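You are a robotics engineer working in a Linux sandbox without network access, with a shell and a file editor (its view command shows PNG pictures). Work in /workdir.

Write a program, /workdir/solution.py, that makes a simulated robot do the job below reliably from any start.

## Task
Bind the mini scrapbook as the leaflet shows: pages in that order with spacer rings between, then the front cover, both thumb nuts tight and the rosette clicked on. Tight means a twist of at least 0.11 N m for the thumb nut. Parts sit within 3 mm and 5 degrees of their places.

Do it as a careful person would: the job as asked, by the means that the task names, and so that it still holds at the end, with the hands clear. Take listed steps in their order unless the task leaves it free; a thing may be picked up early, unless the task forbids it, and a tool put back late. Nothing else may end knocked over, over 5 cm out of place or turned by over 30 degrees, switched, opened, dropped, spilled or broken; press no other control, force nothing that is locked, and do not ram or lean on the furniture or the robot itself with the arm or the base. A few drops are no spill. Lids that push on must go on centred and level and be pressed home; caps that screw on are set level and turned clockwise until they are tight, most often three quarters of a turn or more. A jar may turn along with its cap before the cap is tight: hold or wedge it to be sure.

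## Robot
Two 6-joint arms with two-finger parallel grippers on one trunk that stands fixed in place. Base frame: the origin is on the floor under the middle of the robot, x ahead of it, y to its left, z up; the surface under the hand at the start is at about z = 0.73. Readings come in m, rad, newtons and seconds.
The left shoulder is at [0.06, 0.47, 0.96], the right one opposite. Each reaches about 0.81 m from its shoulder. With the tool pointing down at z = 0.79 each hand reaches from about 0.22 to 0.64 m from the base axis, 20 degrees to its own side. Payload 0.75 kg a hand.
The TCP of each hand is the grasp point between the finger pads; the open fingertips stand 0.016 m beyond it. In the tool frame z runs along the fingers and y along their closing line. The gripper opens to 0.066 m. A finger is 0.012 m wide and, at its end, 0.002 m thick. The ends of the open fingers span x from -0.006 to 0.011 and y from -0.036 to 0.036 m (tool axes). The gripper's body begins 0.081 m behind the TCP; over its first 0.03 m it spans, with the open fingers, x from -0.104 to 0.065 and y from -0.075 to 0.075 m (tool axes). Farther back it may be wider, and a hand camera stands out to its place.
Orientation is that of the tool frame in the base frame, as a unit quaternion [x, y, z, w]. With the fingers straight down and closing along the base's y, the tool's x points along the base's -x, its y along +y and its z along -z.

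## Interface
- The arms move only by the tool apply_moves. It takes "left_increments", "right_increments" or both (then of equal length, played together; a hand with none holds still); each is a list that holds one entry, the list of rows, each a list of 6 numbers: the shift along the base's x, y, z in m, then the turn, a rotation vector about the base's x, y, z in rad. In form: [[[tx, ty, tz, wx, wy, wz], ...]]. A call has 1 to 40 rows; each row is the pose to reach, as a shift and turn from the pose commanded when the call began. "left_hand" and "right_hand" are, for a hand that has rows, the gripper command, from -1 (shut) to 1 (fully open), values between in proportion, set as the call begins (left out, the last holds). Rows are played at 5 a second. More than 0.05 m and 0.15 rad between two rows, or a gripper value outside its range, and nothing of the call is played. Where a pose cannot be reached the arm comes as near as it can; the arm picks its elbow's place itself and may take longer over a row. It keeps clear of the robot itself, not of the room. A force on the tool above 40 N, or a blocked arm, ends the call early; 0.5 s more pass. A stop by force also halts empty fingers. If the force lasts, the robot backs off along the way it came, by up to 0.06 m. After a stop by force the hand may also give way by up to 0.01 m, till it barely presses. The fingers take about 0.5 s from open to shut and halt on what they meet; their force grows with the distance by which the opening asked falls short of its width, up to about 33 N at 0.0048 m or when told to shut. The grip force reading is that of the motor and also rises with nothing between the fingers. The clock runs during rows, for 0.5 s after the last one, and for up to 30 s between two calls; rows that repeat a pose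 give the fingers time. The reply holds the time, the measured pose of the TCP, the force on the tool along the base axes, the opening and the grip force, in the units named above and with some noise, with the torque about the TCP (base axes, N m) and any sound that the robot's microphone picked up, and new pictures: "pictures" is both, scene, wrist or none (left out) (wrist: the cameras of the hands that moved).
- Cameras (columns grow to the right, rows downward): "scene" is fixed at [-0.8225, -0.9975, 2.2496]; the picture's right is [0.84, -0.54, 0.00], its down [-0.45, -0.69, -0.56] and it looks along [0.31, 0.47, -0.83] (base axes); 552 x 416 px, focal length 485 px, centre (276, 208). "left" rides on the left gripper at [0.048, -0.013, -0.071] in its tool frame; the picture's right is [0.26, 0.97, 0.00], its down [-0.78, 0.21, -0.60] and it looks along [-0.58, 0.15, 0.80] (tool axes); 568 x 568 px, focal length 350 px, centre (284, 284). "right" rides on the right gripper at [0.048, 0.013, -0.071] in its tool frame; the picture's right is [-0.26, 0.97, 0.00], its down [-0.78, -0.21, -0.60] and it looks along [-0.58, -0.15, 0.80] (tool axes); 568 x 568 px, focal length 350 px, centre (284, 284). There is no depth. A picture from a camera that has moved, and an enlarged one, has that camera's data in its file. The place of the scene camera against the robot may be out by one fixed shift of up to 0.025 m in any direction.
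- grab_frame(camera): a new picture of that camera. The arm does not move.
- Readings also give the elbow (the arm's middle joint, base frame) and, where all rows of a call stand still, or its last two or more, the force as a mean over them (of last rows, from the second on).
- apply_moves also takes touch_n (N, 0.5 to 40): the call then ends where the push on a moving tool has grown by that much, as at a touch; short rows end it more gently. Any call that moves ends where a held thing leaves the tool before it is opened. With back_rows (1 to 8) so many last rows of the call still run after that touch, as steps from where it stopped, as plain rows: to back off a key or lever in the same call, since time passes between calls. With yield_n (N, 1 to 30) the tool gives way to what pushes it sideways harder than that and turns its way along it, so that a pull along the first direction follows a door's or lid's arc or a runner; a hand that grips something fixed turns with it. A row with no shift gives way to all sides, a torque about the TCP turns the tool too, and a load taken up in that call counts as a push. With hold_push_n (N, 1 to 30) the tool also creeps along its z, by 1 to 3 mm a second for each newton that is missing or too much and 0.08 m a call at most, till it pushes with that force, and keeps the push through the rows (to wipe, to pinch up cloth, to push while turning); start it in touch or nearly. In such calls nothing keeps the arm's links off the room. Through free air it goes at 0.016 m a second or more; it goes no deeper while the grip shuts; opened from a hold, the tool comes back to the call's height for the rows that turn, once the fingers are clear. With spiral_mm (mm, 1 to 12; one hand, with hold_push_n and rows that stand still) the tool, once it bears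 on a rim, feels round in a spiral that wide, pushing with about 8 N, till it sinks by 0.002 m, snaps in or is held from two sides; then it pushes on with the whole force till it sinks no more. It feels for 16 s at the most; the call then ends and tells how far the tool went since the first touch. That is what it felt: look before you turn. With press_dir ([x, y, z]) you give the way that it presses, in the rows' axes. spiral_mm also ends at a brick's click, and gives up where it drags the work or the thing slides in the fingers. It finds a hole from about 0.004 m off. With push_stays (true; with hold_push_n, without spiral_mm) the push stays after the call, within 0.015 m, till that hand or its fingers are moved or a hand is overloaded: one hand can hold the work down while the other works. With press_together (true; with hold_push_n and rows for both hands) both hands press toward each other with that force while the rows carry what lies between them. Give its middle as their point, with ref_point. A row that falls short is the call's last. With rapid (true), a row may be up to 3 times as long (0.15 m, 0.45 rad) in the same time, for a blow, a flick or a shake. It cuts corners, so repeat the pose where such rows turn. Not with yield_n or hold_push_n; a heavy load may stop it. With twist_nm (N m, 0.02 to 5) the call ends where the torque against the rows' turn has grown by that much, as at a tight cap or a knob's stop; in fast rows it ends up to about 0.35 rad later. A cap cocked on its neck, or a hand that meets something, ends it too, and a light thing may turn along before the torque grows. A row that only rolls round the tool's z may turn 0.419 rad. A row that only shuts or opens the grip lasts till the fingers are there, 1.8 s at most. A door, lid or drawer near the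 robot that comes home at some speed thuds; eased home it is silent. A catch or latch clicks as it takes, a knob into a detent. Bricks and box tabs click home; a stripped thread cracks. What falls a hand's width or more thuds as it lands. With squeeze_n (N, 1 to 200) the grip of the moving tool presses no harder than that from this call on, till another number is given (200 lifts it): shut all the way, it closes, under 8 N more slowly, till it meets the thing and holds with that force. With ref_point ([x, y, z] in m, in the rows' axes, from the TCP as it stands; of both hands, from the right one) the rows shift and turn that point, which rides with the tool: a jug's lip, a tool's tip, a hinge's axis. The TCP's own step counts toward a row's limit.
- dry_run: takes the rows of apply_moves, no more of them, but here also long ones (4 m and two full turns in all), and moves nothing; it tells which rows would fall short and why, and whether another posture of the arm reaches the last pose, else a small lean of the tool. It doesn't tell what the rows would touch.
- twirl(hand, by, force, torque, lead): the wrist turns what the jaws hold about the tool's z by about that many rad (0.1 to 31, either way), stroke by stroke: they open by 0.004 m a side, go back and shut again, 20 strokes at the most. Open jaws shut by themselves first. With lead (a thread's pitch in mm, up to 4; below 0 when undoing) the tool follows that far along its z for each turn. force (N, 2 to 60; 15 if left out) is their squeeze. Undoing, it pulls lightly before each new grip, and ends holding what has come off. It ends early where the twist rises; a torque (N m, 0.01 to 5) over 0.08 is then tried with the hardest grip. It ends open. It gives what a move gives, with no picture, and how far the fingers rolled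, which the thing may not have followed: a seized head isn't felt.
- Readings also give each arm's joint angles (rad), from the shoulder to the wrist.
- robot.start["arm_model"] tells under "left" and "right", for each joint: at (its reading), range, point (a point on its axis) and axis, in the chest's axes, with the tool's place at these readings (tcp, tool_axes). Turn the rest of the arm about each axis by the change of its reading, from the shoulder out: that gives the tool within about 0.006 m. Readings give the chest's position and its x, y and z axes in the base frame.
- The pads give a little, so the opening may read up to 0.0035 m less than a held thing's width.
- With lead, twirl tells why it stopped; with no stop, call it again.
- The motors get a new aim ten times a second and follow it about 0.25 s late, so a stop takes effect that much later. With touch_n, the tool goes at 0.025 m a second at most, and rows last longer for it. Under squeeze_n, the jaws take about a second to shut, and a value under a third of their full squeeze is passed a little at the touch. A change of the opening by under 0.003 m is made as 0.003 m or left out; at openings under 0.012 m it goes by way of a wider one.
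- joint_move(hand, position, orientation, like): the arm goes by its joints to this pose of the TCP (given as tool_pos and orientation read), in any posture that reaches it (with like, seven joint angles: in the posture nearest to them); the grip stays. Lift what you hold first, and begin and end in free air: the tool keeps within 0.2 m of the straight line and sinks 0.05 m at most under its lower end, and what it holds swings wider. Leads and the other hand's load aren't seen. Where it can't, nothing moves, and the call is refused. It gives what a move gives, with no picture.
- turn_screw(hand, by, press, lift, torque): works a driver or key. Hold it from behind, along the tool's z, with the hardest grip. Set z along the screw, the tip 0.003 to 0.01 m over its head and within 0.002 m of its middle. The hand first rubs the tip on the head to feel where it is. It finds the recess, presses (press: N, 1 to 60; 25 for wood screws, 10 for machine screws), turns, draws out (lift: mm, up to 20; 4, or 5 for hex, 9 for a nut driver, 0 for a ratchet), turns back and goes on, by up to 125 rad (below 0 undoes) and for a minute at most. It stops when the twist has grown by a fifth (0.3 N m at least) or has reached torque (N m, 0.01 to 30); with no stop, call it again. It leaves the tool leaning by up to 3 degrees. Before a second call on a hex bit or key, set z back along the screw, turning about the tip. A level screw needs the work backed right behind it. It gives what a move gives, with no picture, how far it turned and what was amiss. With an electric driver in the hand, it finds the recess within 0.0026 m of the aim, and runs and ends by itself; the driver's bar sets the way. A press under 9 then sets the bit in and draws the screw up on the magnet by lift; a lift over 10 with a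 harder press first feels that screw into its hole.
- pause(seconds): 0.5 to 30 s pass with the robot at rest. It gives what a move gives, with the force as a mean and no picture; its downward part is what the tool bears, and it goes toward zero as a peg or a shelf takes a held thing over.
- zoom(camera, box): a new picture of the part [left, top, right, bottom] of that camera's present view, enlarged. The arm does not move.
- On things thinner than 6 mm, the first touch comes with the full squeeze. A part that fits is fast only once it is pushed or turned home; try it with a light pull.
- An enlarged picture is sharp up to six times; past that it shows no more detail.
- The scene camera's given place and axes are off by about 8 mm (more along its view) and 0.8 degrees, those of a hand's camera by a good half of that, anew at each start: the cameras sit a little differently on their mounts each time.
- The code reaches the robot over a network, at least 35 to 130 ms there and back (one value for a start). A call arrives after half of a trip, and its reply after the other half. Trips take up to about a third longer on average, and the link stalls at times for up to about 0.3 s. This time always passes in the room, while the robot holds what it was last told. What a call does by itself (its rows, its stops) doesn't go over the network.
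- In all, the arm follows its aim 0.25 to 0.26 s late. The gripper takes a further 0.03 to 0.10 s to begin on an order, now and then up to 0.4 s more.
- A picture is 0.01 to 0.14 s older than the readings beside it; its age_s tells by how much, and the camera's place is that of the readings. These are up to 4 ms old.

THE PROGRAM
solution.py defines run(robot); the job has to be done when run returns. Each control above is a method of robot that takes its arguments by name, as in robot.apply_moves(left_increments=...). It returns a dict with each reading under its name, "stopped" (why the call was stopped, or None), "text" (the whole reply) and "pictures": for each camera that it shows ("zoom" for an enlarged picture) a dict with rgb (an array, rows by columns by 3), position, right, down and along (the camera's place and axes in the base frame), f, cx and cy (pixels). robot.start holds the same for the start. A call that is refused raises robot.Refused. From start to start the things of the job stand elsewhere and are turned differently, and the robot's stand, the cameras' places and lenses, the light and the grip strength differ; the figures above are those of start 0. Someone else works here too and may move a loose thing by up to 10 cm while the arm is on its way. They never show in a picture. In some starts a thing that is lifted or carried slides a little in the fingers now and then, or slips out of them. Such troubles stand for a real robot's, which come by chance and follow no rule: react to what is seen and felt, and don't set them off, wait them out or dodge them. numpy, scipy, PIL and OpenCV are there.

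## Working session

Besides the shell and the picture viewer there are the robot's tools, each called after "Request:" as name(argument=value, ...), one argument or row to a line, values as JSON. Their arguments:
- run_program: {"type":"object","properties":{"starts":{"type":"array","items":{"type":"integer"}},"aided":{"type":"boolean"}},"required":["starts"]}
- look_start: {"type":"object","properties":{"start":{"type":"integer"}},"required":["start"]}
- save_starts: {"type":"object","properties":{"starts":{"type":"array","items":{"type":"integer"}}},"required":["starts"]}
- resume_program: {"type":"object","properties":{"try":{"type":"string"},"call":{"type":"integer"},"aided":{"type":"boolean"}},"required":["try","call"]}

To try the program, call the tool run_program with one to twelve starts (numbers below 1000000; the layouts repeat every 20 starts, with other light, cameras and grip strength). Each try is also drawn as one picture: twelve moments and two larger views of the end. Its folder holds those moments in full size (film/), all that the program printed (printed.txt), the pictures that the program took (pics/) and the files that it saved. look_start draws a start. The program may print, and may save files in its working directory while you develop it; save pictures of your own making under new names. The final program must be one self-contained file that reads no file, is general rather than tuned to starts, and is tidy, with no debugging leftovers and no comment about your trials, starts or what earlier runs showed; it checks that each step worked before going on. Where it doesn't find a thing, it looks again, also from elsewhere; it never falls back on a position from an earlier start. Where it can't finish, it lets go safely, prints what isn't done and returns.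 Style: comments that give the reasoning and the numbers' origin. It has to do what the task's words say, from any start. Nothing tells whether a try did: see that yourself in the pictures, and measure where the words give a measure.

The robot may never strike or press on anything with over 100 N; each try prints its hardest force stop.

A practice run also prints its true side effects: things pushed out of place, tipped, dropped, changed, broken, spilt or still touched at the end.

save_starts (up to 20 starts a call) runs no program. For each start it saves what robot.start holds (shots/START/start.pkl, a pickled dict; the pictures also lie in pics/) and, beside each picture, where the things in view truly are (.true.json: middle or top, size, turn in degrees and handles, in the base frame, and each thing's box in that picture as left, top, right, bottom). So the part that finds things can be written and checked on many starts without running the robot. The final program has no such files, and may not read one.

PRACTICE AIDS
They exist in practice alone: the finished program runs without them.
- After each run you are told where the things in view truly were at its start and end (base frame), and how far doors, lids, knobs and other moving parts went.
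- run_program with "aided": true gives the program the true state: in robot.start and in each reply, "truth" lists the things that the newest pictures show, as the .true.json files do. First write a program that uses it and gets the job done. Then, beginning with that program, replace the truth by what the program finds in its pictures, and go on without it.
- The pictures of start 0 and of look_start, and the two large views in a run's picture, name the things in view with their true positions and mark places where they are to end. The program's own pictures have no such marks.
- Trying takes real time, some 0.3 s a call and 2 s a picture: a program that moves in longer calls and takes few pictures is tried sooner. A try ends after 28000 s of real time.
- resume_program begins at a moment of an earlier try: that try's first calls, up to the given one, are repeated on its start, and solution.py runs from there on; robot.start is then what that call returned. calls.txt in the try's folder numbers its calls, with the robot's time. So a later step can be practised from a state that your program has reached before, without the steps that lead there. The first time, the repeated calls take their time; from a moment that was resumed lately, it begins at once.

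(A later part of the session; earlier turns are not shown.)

```bash
cd /workdir; ls; wc -l src/*.py
```

```text
__pycache__
build.sh
dev
log.txt
pics
runs
shots
solution.py
src
start0
036: FULL aided run 12/12 bound (starts 100,101,102,106,107,109,110,113,115,116,118,119), 65 min. Page centres up to ~3 mm off the jig (101,119,106) -> consider squaring.
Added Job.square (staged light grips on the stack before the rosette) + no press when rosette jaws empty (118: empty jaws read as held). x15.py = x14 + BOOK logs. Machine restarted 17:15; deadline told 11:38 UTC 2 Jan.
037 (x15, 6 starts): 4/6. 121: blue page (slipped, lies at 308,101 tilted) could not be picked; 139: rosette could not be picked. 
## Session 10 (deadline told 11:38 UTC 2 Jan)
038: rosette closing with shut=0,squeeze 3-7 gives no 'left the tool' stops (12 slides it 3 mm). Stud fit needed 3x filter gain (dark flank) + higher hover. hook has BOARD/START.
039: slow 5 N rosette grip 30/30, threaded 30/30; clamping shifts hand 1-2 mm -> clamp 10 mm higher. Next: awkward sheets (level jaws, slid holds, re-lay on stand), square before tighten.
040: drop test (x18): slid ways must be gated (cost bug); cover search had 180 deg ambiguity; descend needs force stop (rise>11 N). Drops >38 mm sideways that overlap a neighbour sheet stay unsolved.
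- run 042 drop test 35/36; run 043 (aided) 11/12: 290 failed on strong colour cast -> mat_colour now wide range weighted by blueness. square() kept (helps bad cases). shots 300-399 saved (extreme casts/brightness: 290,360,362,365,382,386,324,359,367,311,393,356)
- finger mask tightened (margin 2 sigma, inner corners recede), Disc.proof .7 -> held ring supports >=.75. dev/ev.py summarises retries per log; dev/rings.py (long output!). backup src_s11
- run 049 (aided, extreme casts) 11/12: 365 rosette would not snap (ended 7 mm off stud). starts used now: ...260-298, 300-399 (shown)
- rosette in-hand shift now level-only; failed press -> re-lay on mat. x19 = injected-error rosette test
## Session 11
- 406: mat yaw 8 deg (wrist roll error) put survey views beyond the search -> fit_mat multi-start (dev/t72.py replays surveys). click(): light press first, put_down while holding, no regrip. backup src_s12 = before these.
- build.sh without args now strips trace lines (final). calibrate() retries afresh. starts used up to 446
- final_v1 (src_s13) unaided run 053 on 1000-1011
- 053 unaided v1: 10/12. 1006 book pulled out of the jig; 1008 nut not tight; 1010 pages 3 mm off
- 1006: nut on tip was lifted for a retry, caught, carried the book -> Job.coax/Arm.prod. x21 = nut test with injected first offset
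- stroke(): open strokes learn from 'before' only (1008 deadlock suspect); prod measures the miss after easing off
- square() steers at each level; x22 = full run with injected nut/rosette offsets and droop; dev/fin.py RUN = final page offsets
   86 src/a_geom.py
  497 src/b_vision.py
  112 src/c_find.py
  528 src/d_arm.py
  181 src/e_job.py
  453 src/f_work.py
   64 src/z_run.py
 1921 total
```

```bash
cd /workdir; cat src/f_work.py
```

```text
class Job(Bench):
    """The steps of the binding."""

    def ways(self, arm, part):
        """Ways to take a part: their cost, how far along it, its place, and where it then goes."""
        if isinstance(part, Sheet):
            # One that has fallen off its stand may be taken wherever there is room, and laid back.
            stand = self.free_stand(part, part.place)
            fallen = norm((stand - part.place)[:2, 3]) > 0.012 or abs(yaw_of(part.place)) > 0.2
            return [(0, 0, part.place, part.seat)] + [(MAX_LEAN - slide, slide, part.place, stand)
                                                      for slide in np.arange(0, -0.07, -0.015) if fallen]
        # A round part is taken and brought from whichever side suits.
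        at, goal = part.place[:3, 3], part.seat[:3, 3]
        seat = flat_pose(*goal, arm.bearing(goal) - 0.1 * arm.sign)
        return [(0.05 * abs(turn), 0, flat_pose(*at, arm.bearing(at) + turn), seat)
                for turn in np.arange(-1.5, 1.6, 0.25)]

    def awkward(self, arm, part, tool, failed):
        """What speaks against a grasp, in radians of lean that would be as bad: little room
        for the fingers, a likeness to one that has failed, and a change of arms."""
        room = self.room(arm, tool, part.width + 0.6 * (part.opening - part.width), part)
        worn = sum(norm(to_twist(inv(tool) @ old) * [1, 1, 1, 0.03, 0.03, 0.03]) < 0.01 for old in failed)
        cramped = np.interp(room, (MM, 3 * MM, 8 * MM), (3, 0.6, 0))
        return cramped + 0.5 * worn + 0.02 * self.other(arm).parked

    def plan(self, part, failed):
        """The arm, lean and slide that lean least, have room, and are not near those that failed."""
        options = []
        for arm in self.arms:
            for cost, slide, place, seat in self.ways(arm, part):
                for lean in np.arange(0.1, MAX_LEAN, 0.02):
                    tool, goal = (part.grasp(end, arm.sign, lean, slide)[0] for end in (place, seat))
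                    leeway = min(arm.leeway(goal), arm.leeway(tool))
                    if leeway > 0:
                        penalty = self.awkward(arm, part, tool, failed) + 20 * max(LEEWAY - leeway, 0)
                        options.append((cost + lean + penalty, arm, lean, slide, place, seat))
                    if leeway > LEEWAY:
                        break
        if not options:
            raise Unfinished(f"the {part.name} lies out of reach")
        _, arm, lean, slide, part.place, seat = min(options, key=lambda option: option[0])
        if not isinstance(part, Sheet):
            part.slot = inv(part.carrier.place) @ seat
        return arm, lean, slide

    def pick(self, part):
        """Finds the part, takes it and lifts it; gives the arm that has it."""
        failed = []
        for attempt in range(10):
            if part.place is None:
                self.search(part)
            arm, *way = self.plan(part, failed)
            guess, (planned, _) = part.place, part.grasp(part.place, arm.sign, *way)
            self.travel(arm, raised(planned, APPROACH), step=0.04, width=part.opening)
            view = arm.picture(part.corners(guess))
            if not self.see(arm, view, part, guess, lying(part, *((1.5, 3) if attempt else (0.5, 1)))):
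                self.search(part)
                continue
            if not isinstance(part, Sheet):
                part.place = flat_pose(*np.maximum(part.place[:3, 3], (-1, -1, 0)), yaw_of(guess))
            tool, point = part.grasp(part.place, arm.sign, *way)
            # The wrist alone steers only a few millimetres.
            if norm((tool - planned)[:3, 3]) < 4 * MM:
                if self.take(arm, part, tool, point):
                    return arm
                failed.append(tool)
        raise Unfinished(f"the {part.name} could not be picked up")

    def take(self, arm, part, tool, point):
        """Goes down to the tool's pose, closes on that point of the part, and lifts it."""
        pads = apply(inv(tool) @ part.place, point)
        if not arm.descend(tool, pads, 0.5 * MM, 1.2 * MM):
            return False
        if apply(tool, hand_points(part.opening))[:, 2].min() < MM:
            # The edge of a sheet on the mat is only 3 mm high, so the tips feel for the mat.
            arm.sink(raised(tool, -2 * MM), pads, 2 * MM, 2 * MM)
        arm.set_width(0, squeeze_n=part.squeeze)
        # The jaws centre what they close on.
        held = inv(arm.tool) @ part.place
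        arm.load, arm.held = part, pose(-apply(held, point)[1] * EY) @ held
        if arm.holding:
            if part.shows_depth:
                self.measure(arm, arm.picture(part.corners(part.place)), resting=True)
            arm.move(raised(arm.tool, APPROACH), step=0.01, rest=0)
        if arm.holding:
            self.origin, part.place = part.place, None
            return True
        self.release(arm)
        arm.move(raised(arm.tool, max(TRAVEL / 2 - arm.tool[2, 3], 0.01)), step=0.015)
        return False

    def release(self, arm):
        arm.set_width(min(arm.load.width + 0.012, OPENING))
        arm.load = None

    def measure(self, arm, view, resting=False):
        """Finds the load between the pads, where it may have slid or pivoted.

        A small part's distance from the camera does not show well. So it is taken to have
        slid level while it still rests on its stand, and straight up or down after that.
        The ragged rosette rolls between the closing pads, so its shift counts as level.
        """
        part, tool = arm.load, arm.tool
        resting = resting or part is self.rosette
        pads = pose(apply(tool, PAD), rot(yaw_of(tool @ pose(turn=rot(np.pi / 2 * EZ))) * EZ))
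        slip = doubts((0.3, 2, 2), (4, 0.5, 0.5))[:, [1, 3, 2, 0, 4, 5] if resting else [2, 3, 1, 0, 4, 5]]
        slip[:, 2] *= 0.5 * isinstance(part, Sheet)
        slip[:, 1:] *= part.shows_depth
        known, guess = part.place, tool @ arm.held
        seen = self.see(arm, view, part, guess, adjoint(inv(guess) @ pads) @ slip)
        if seen:
            arm.held = inv(tool) @ part.place
        part.place = known
        return seen

    def see_load(self, arm):
        """Measures the part in the hand and the pin that it goes on."""
        part = arm.load
        tips = [apply(part.seat, part.key + part.lead_in * EZ)] if part is self.rosette else \
            apply(self.back.place, HOLES + POST_TOP * EZ)
        view = arm.picture(np.vstack([part.corners(arm.tool @ arm.held), tips]))
        seen = self.measure(arm, view)
        part.place = arm.tool @ arm.held
        if part.carrier is self.back:
            self.see_posts(arm, view)
        else:
            self.see(arm, view, part.carrier, part.carrier.place, doubts((2, 2, 0), (0, 0, 0)))
        part.place = None
        return seen

    def seating(self, arm, height):
        """The tool's pose that has its load that high over the seat, as level as reach allows."""
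        part = arm.load
        tool = raised(part.seat, height) @ inv(arm.held)
        pivot = pose(apply(tool @ arm.held, part.key))
        for _ in range(30):
            lean = np.pi - tilt_of(tool)
            if lean < MAX_LEAN + 0.03 and arm.reaches(raised(tool, APPROACH), slack=0.015):
                break
            way = -1 if lean < MAX_LEAN else 1
            tool = pivot @ pose(turn=rot(0.02 * way * tool[:3, 1])) @ inv(pivot) @ tool
        return tool

    def thread(self, arm):
        """Brings the part in the hand on to its pin; False if it is lost or will not go."""
        part, unseen = arm.load, 0
        for offset in TRIES:
            if part.askew(arm.held, arm.sign):
                return False
            top = self.seating(arm, part.lead_in)
            self.travel(arm, raised(top, part.hover), max(top[2, 3] + 0.035, TRAVEL), step=0.04)
            if not arm.holding:
                return False
            unseen += not self.see_load(arm)
            hover, top = top, self.seating(arm, part.lead_in)
            # A ring binds on the post from about 10 degrees on.
            if unseen > 2 or tilt_of(top @ arm.held) > np.radians(9):
                return False
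            if norm((top - hover)[:2, 3]) > 4 * MM or norm(rotvec(top[:3, :3] @ hover[:3, :3].T)) > 0.06:
                continue
            top = pose(rot(arm.bearing(top[:3, 3]) * EZ) @ offset) @ top
            key = apply(arm.held, part.key)
            play = 0.02 if isinstance(part, Sheet) else 1
            if part is self.rosette:
                # A firmer grip shifts the hand, so it is taken while there is room to steer.
                arm.descend(top, key, 0.013, MM, play, 8 * MM)
                arm.set_width(part.clamp, squeeze_n=60)
            if not arm.descend(top, key, 2.5 * MM, 0.6 * MM, play, 6 * MM):
                continue
            arm.heard = ""
            sunk = arm.sink(raised(top, -part.entry), key, 4.5 * MM, 4 * MM)
            # What may have caught is never lifted again, since the book would come with it.
            if part.catches and (sunk or arm.snapped):
                return True
            # The hand also sinks if the part gives way in it, so the part itself is measured.
            if arm.holding:
                self.see_load(arm)
                miss = apply(arm.tool @ arm.held, part.key) - apply(part.seat, part.key)
                trace('in', miss - part.lead_in * EZ, 0, arm)
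                if miss[2] < part.lead_in - part.entry / 2 and norm(miss[:2]) < 3 * MM:
                    return True
                if part.catches and self.coax(arm):
                    return True
        return False

    def coax(self, arm):
        """Slides the load about on its pin's tip until it drops in. Lifting it for a new try
        is the last resort, since the hand dips as it sets off and the part may catch just then."""
        part = arm.load
        goal, key = self.seating(arm, part.lead_in - part.entry), apply(arm.held, part.key)
        for offset in TRIES:
            arm.prod(pose(rot(arm.bearing(goal[:3, 3]) * EZ) @ offset) @ goal, key, 5.5)
            miss = arm.miss(goal, key)[0]
            trace('prod', miss, 0, arm)
            sunk = arm.snapped or miss[2] < part.entry / 3
            if arm.snapped or sunk and norm(miss[:2]) < 2 * MM:
                break
        return sunk

    def free_stand(self, sheet, near):
        stands = [flat_pose(x, y, SHEET_STAND_HEIGHT) for x, y in SHEET_STANDS]
        others = [other for other in self.things(but=sheet) if isinstance(other, Sheet)]
        return min(stands, key=lambda stand: norm((stand - near)[:2, 3])
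                   + any(other.distance(stand[:3, 3]) < 0.03 for other in others))

    def free_spot(self, near):
        spots = plan_points((-0.1, -0.28), (0.11, 0.29), 0.0, 0.02).reshape(-1, 3)
        room = np.min([thing.distance(spots) for thing in self.things()], axis=0)
        spot = min(spots[room > min(0.03, 0.9 * room.max())], key=lambda spot: norm(spot - near[:3, 3]))
        return flat_pose(*spot, yaw_of(near))

    def put_down(self, arm):
        """Lays the load near where it came from: a sheet on a stand, all else on the mat."""
        part = arm.load
        place = self.free_stand(part, self.origin) if isinstance(part, Sheet) else self.free_spot(self.origin)
        tool = place @ inv(level(arm.tool @ arm.held)) @ arm.tool
        lowest = min(part.corners(tool @ arm.held)[:, 2].min() - place[2, 3],
                     apply(tool, hand_points(part.width))[:, 2].min())
        tool = raised(tool, 2 * MM - lowest)
        self.travel(arm, raised(tool, APPROACH))
        arm.sink(tool, np.zeros(3), 5 * MM, 10 * MM)
        self.release(arm)
        arm.move(raised(arm.tool, APPROACH), step=0.012)
        part.place = place

    def berth(self, part):
        """Where to let a part go. The jig leaves a sheet 1 mm all round, but only half of
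        that at its tab, so it goes a little toward the posts and is turned to meet them."""
        if not isinstance(part, Sheet):
            return part.seat
        x, y, _ = apply(self.back.place, part.key) - JIG
        return flat_pose(JIG[0], JIG[1] + 0.6 * MM, part.seat[2, 3], np.arctan2(-x, y))

    def lower(self, arm):
        """Takes a threaded sheet or ring down the posts and lets it go."""
        part, key = arm.load, apply(arm.held, arm.load.key)
        if isinstance(part, Sheet):
            tool = self.berth(part) @ inv(part.seat) @ self.seating(arm, 2.5 * MM)
            if part.lead_in > 0.02:
                arm.sink(raised(tool, 12 * MM), key, 8 * MM, 12 * MM)
            arm.descend(tool, arm.held[:3, 3], 0, 0.6 * MM, 0.03, 5 * MM)
        else:
            # A ring slides down the last 25 mm by itself.
            arm.sink(self.seating(arm, min(0.025, part.lead_in - 7 * MM)), key, 8 * MM, 12 * MM)
        self.release(arm)

    def seated(self, arm, part):
        """Lifts the hand off the book and looks; None if the part is not there at all."""
        tool, seat = arm.tool, part.seat
        if tool[2, 3] < TRAVEL - APPROACH:
            arm.move(raised(tool, APPROACH), step=0.012, rest=0)
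        above = raised(tool, TRAVEL - tool[2, 3])
        # The camera looks ahead, so the hand backs off to see a sheet that lies under it.
        back = 0.06 if isinstance(part, Sheet) and arm is self.right else 0.0
        depth = 2 * part.shows_depth
        doubt = doubts((1.5, 1.5, depth), (depth, depth, 1.5))
        for aside in ((0, -back, 0), (-0.025, -back - 0.02, 0.015), (-0.02, 0.02 - back, 0.03)):
            arm.move(raised(arm.aim, max(TRAVEL - arm.aim[2, 3], 0)), pose(aside) @ above, rest=2)
            view = arm.picture(np.vstack([part.corners(seat), apply(self.back.place, HOLES + POST_TOP * EZ)]))
            seen = self.see(arm, view, part, seat, doubt[:, [2, 0, 1, 3, 4, 5]] if depth else doubt)
            self.see_posts(arm, view)
            if seen:
                miss = part.place[:3, 3] - seat[:3, 3]
                return norm(miss[:2]) < 3.5 * MM and miss[2] < 2 * MM and tilt_of(part.place) < part.slant
        return None

    def stack(self, part):
        """Puts a sheet or a ring on the posts."""
        for _ in range(5):
            arm = self.pick(part)
            if self.thread(arm):
                self.lower(arm)
            elif arm.holding:
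                self.put_down(arm)
                continue
            else:
                self.release(arm)
                part.place = self.origin
                if norm((arm.tool - part.seat)[:2, 3]) > 0.06:
                    continue
            grip = inv(arm.held)
            for _ in range(5):
                seated = self.seated(arm, part)
                if seated:
                    return
                if seated is None:
                    break
                self.nudge(arm, part, grip)
            else:
                break   # it is on the posts, and pulling it off would lift the book
        raise Unfinished(f"the {part.name} would not go on the posts")

    def nudge(self, arm, part, grip):
        """Frees a part that has caught on the jig by a light push downhill. A page that leans
        sideways may as well hang by its tab, so it is pushed toward the posts too."""
        x, y = part.place[:2, 2]
        way = np.array([x, y + abs(x)])
        # The fingertips stay over what lies under the part.
        tool = raised(self.berth(part), 4.5 * MM) @ grip
        self.travel(arm, raised(tool, APPROACH), width=min(part.width + 0.012, OPENING))
        arm.descend(tool, apply(inv(tool), part.seat[:3, 3]), 0, 0.5 * MM, 0.02, 8 * MM)
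        arm.set_width(part.width - 4 * MM, squeeze_n=8)
        arm.load = part
        # The wrist's play takes up 2 mm of the push.
        arm.steer(PAD, 0, 4.5 * MM * way / norm(way))
        self.release(arm)

    def mount(self, part):
        """Gets a nut or the rosette started on its pin; gives the arm, which still holds it."""
        for _ in range(5):
            arm = self.pick(part)
            if self.thread(arm):
                return arm
            if arm.holding:
                self.put_down(arm)
            else:
                self.release(arm)
                part.place = self.origin
        raise Unfinished(f"the {part.name} would not go on")

    def stance(self, arm, nut):
        """Brings the open jaws down round a nut, as upright as the arm can be."""
        for _ in range(3):
            tool = self.over(arm, nut.waist, arm.bearing(nut.waist), 0.04, slack=0.012) @ pose(-PAD)
            self.travel(arm, raised(tool, APPROACH), step=0.02, width=0.034)
            if arm.descend(tool, PAD, 0.5 * MM, 1.5 * MM):
                break
        nut.stance = arm.angles

    def stroke(self, arm, nut, flats, phase=0.0, **options):
        """Turns a nut by up to so many flats and gives how many; 0 if it cannot be gripped.

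        The hand's height wavers by 4 mm, and pads that slid with it would ratchet the light
        book out of the jig. So they grip hard and bear down. The joints' lag shifts both
        ends of a stroke, so the aim takes up a share of the misses. A stroke that begins too
        far off is played with open jaws, and then only the miss at its beginning counts.
        """
        for attempt in range(1, 10):
            stroke = arm.swing(nut.stance, nut.waist - nut.droop, nut.drift, flats, phase)
            rows, turned = stroke[::2] if len(stroke) > 7 else stroke, len(stroke) // 2
            nearest = np.abs(rows - arm.angles).sum(1).argmin() if turned else 0
            if not (turned and attempt % 5 and
                    arm.sweep(rows[:max(nearest, 1)][::-1], nut.width + 0.01, rapid=True)):
                arm.set_width(nut.width + 0.012)
                self.stance(arm, nut)
                continue
            before = apply(arm.tool, PAD) - nut.waist
            trace2(' back', arm, nut.waist)
            near = norm(before[:2]) < 3.5 * MM and abs(before[2]) < 5 * MM
            whole = arm.sweep(rows[1:], 0 if near else None, 8 * near, squeeze_n=60, **options)
            after = apply(arm.tool, PAD) - nut.waist
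            trace2('turn', arm, nut.waist)
            nut.droop = (nut.droop + (0.15 * (before + after) if near else 0.6 * before)).clip(-0.012, 0.012)
            if near and whole and turned > 2:
                nut.drift = (nut.drift - 0.3 * (after - before) * (1, 1, 0) / turned).clip(-2 * MM, 2 * MM)
            if abs(arm.width - nut.width) < nut.give:
                return turned
        return 0

    def run_down(self, nut):
        """Puts a nut on its post, and turns it in quick long strokes to half a turn short of its seat."""
        self.release(self.mount(nut))
        arm, nut.place = self.nearest(nut.waist), raised(nut.seat, nut.travel)
        self.stance(arm, nut)
        flats = round((nut.travel / nut.pitch - 0.5) * 2 * np.pi / FLAT)
        while flats > 0:
            flats -= self.stroke(arm, nut, min(flats, 6), rapid=True) or flats
        arm.set_width(nut.width + 0.012)
        nut.place = nut.seat

    def tighten(self, arm, nut):
        """Slow strokes: first until the seat is felt, then short ones until three pass 0.11 N m.

        A weak hand's pads slip over the nut's corners at 0.16 N m, too early for the stop that
        allows for the joints' friction, so the plain reading at a stroke's end counts as well.
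        It is high only just past a flat; so after a stroke that feels nothing, the next is
        shifted by a quarter of a flat.
        """
        misses = 0
        for twist, flats, needed, most in ((0.06, 3, 1, 10), (0.13, 1, 3, 14)):
            for _ in range(most):
                if not self.stroke(arm, nut, flats, (misses % 4 - 1.5) * FLAT / 4, twist_nm=twist):
                    return False
                felt = "torque grew" in arm.heard or arm.twist > TIGHT
                needed, misses = needed - felt, misses + (not felt)
                if not needed:
                    break
            else:
                return False
        return True

    def screw(self, nut):
        """Makes a nut that is on its post tight."""
        arm = self.nearest(nut.waist)
        for _ in range(4):
            self.stance(arm, nut)
            tight = self.tighten(arm, nut)
            gripped = abs(arm.width - nut.width) < nut.give
            arm.set_width(nut.width + 0.012)
            seated = self.seated(arm, nut)
            if tight and seated is not False:
                return
            # It has fallen off only if it is neither felt nor seen on the post.
            if seated is None and not gripped:
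                self.run_down(nut)
        raise Unfinished("a thumb nut would not come tight")

    def square(self):
        """Lines up the sheets, which the strokes on the nuts shake about by up to 3 mm.

        The open jaws clear the stack by only 3.5 mm a side, and the fingers widen upward. So
        the tips go down 40 mm from the posts, where no sheet can stick out that far, and close
        lightly on one sheet after another. The lowest page is kept in line by the jig.
        """
        arm, cover = self.right, self.sheets[-1]
        for _ in range(3):
            berth = self.berth(cover)
            tool = self.over(arm, apply(berth, (0, 0.015, SHEET)), yaw_of(berth) + np.pi / 2, 0.1, 0.004)
            tool, free = tool @ pose(-PAD), False
            self.travel(arm, raised(tool, APPROACH), width=OPENING)
            if not arm.descend(tool, PAD, 10 * MM, 0.5 * MM, 0.02):
                continue
            for sheet in self.sheets[:0:-1]:
                beside = raised(tool, (sheet.slot - cover.slot)[2, 3])
                arm.descend(beside, PAD, 0, 0.5 * MM, 0.02, 6 * MM)
                free = arm.miss(beside, PAD)[0][2] < 2 * MM
                arm.set_width(sheet.width - 4 * MM, squeeze_n=8)
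                arm.set_width(OPENING)
                if not free:
                    break
            if self.seated(arm, cover) and free and norm((cover.place - berth)[:2, 3]) < 1.5 * MM:
                return

    def click(self, rosette):
        """Presses the rosette on to its stud until it is heard to snap.

        Off the stud's middle it tips in the jaws from about 14 N on. So it is pressed lightly
        at first, and taken anew from the mat before each harder try; such fits take up to 25 N.
        """
        self.stud.place = self.sheets[-1].seat @ pose(STUD)
        for force in (12, 17, 22, 30, 30):
            arm = self.mount(rosette)
            # Jaws that have lost it stay at the opening asked.
            if arm.width > rosette.clamp + 2 * MM:
                arm.press(apply(arm.held, rosette.key), force)
            if arm.snapped:
                self.release(arm)
                if self.seated(arm, rosette) is False:
                    raise Unfinished("the rosette has snapped, but seems to sit off its place")
                return
            self.put_down(arm)
        raise Unfinished("the rosette would not snap on")
```

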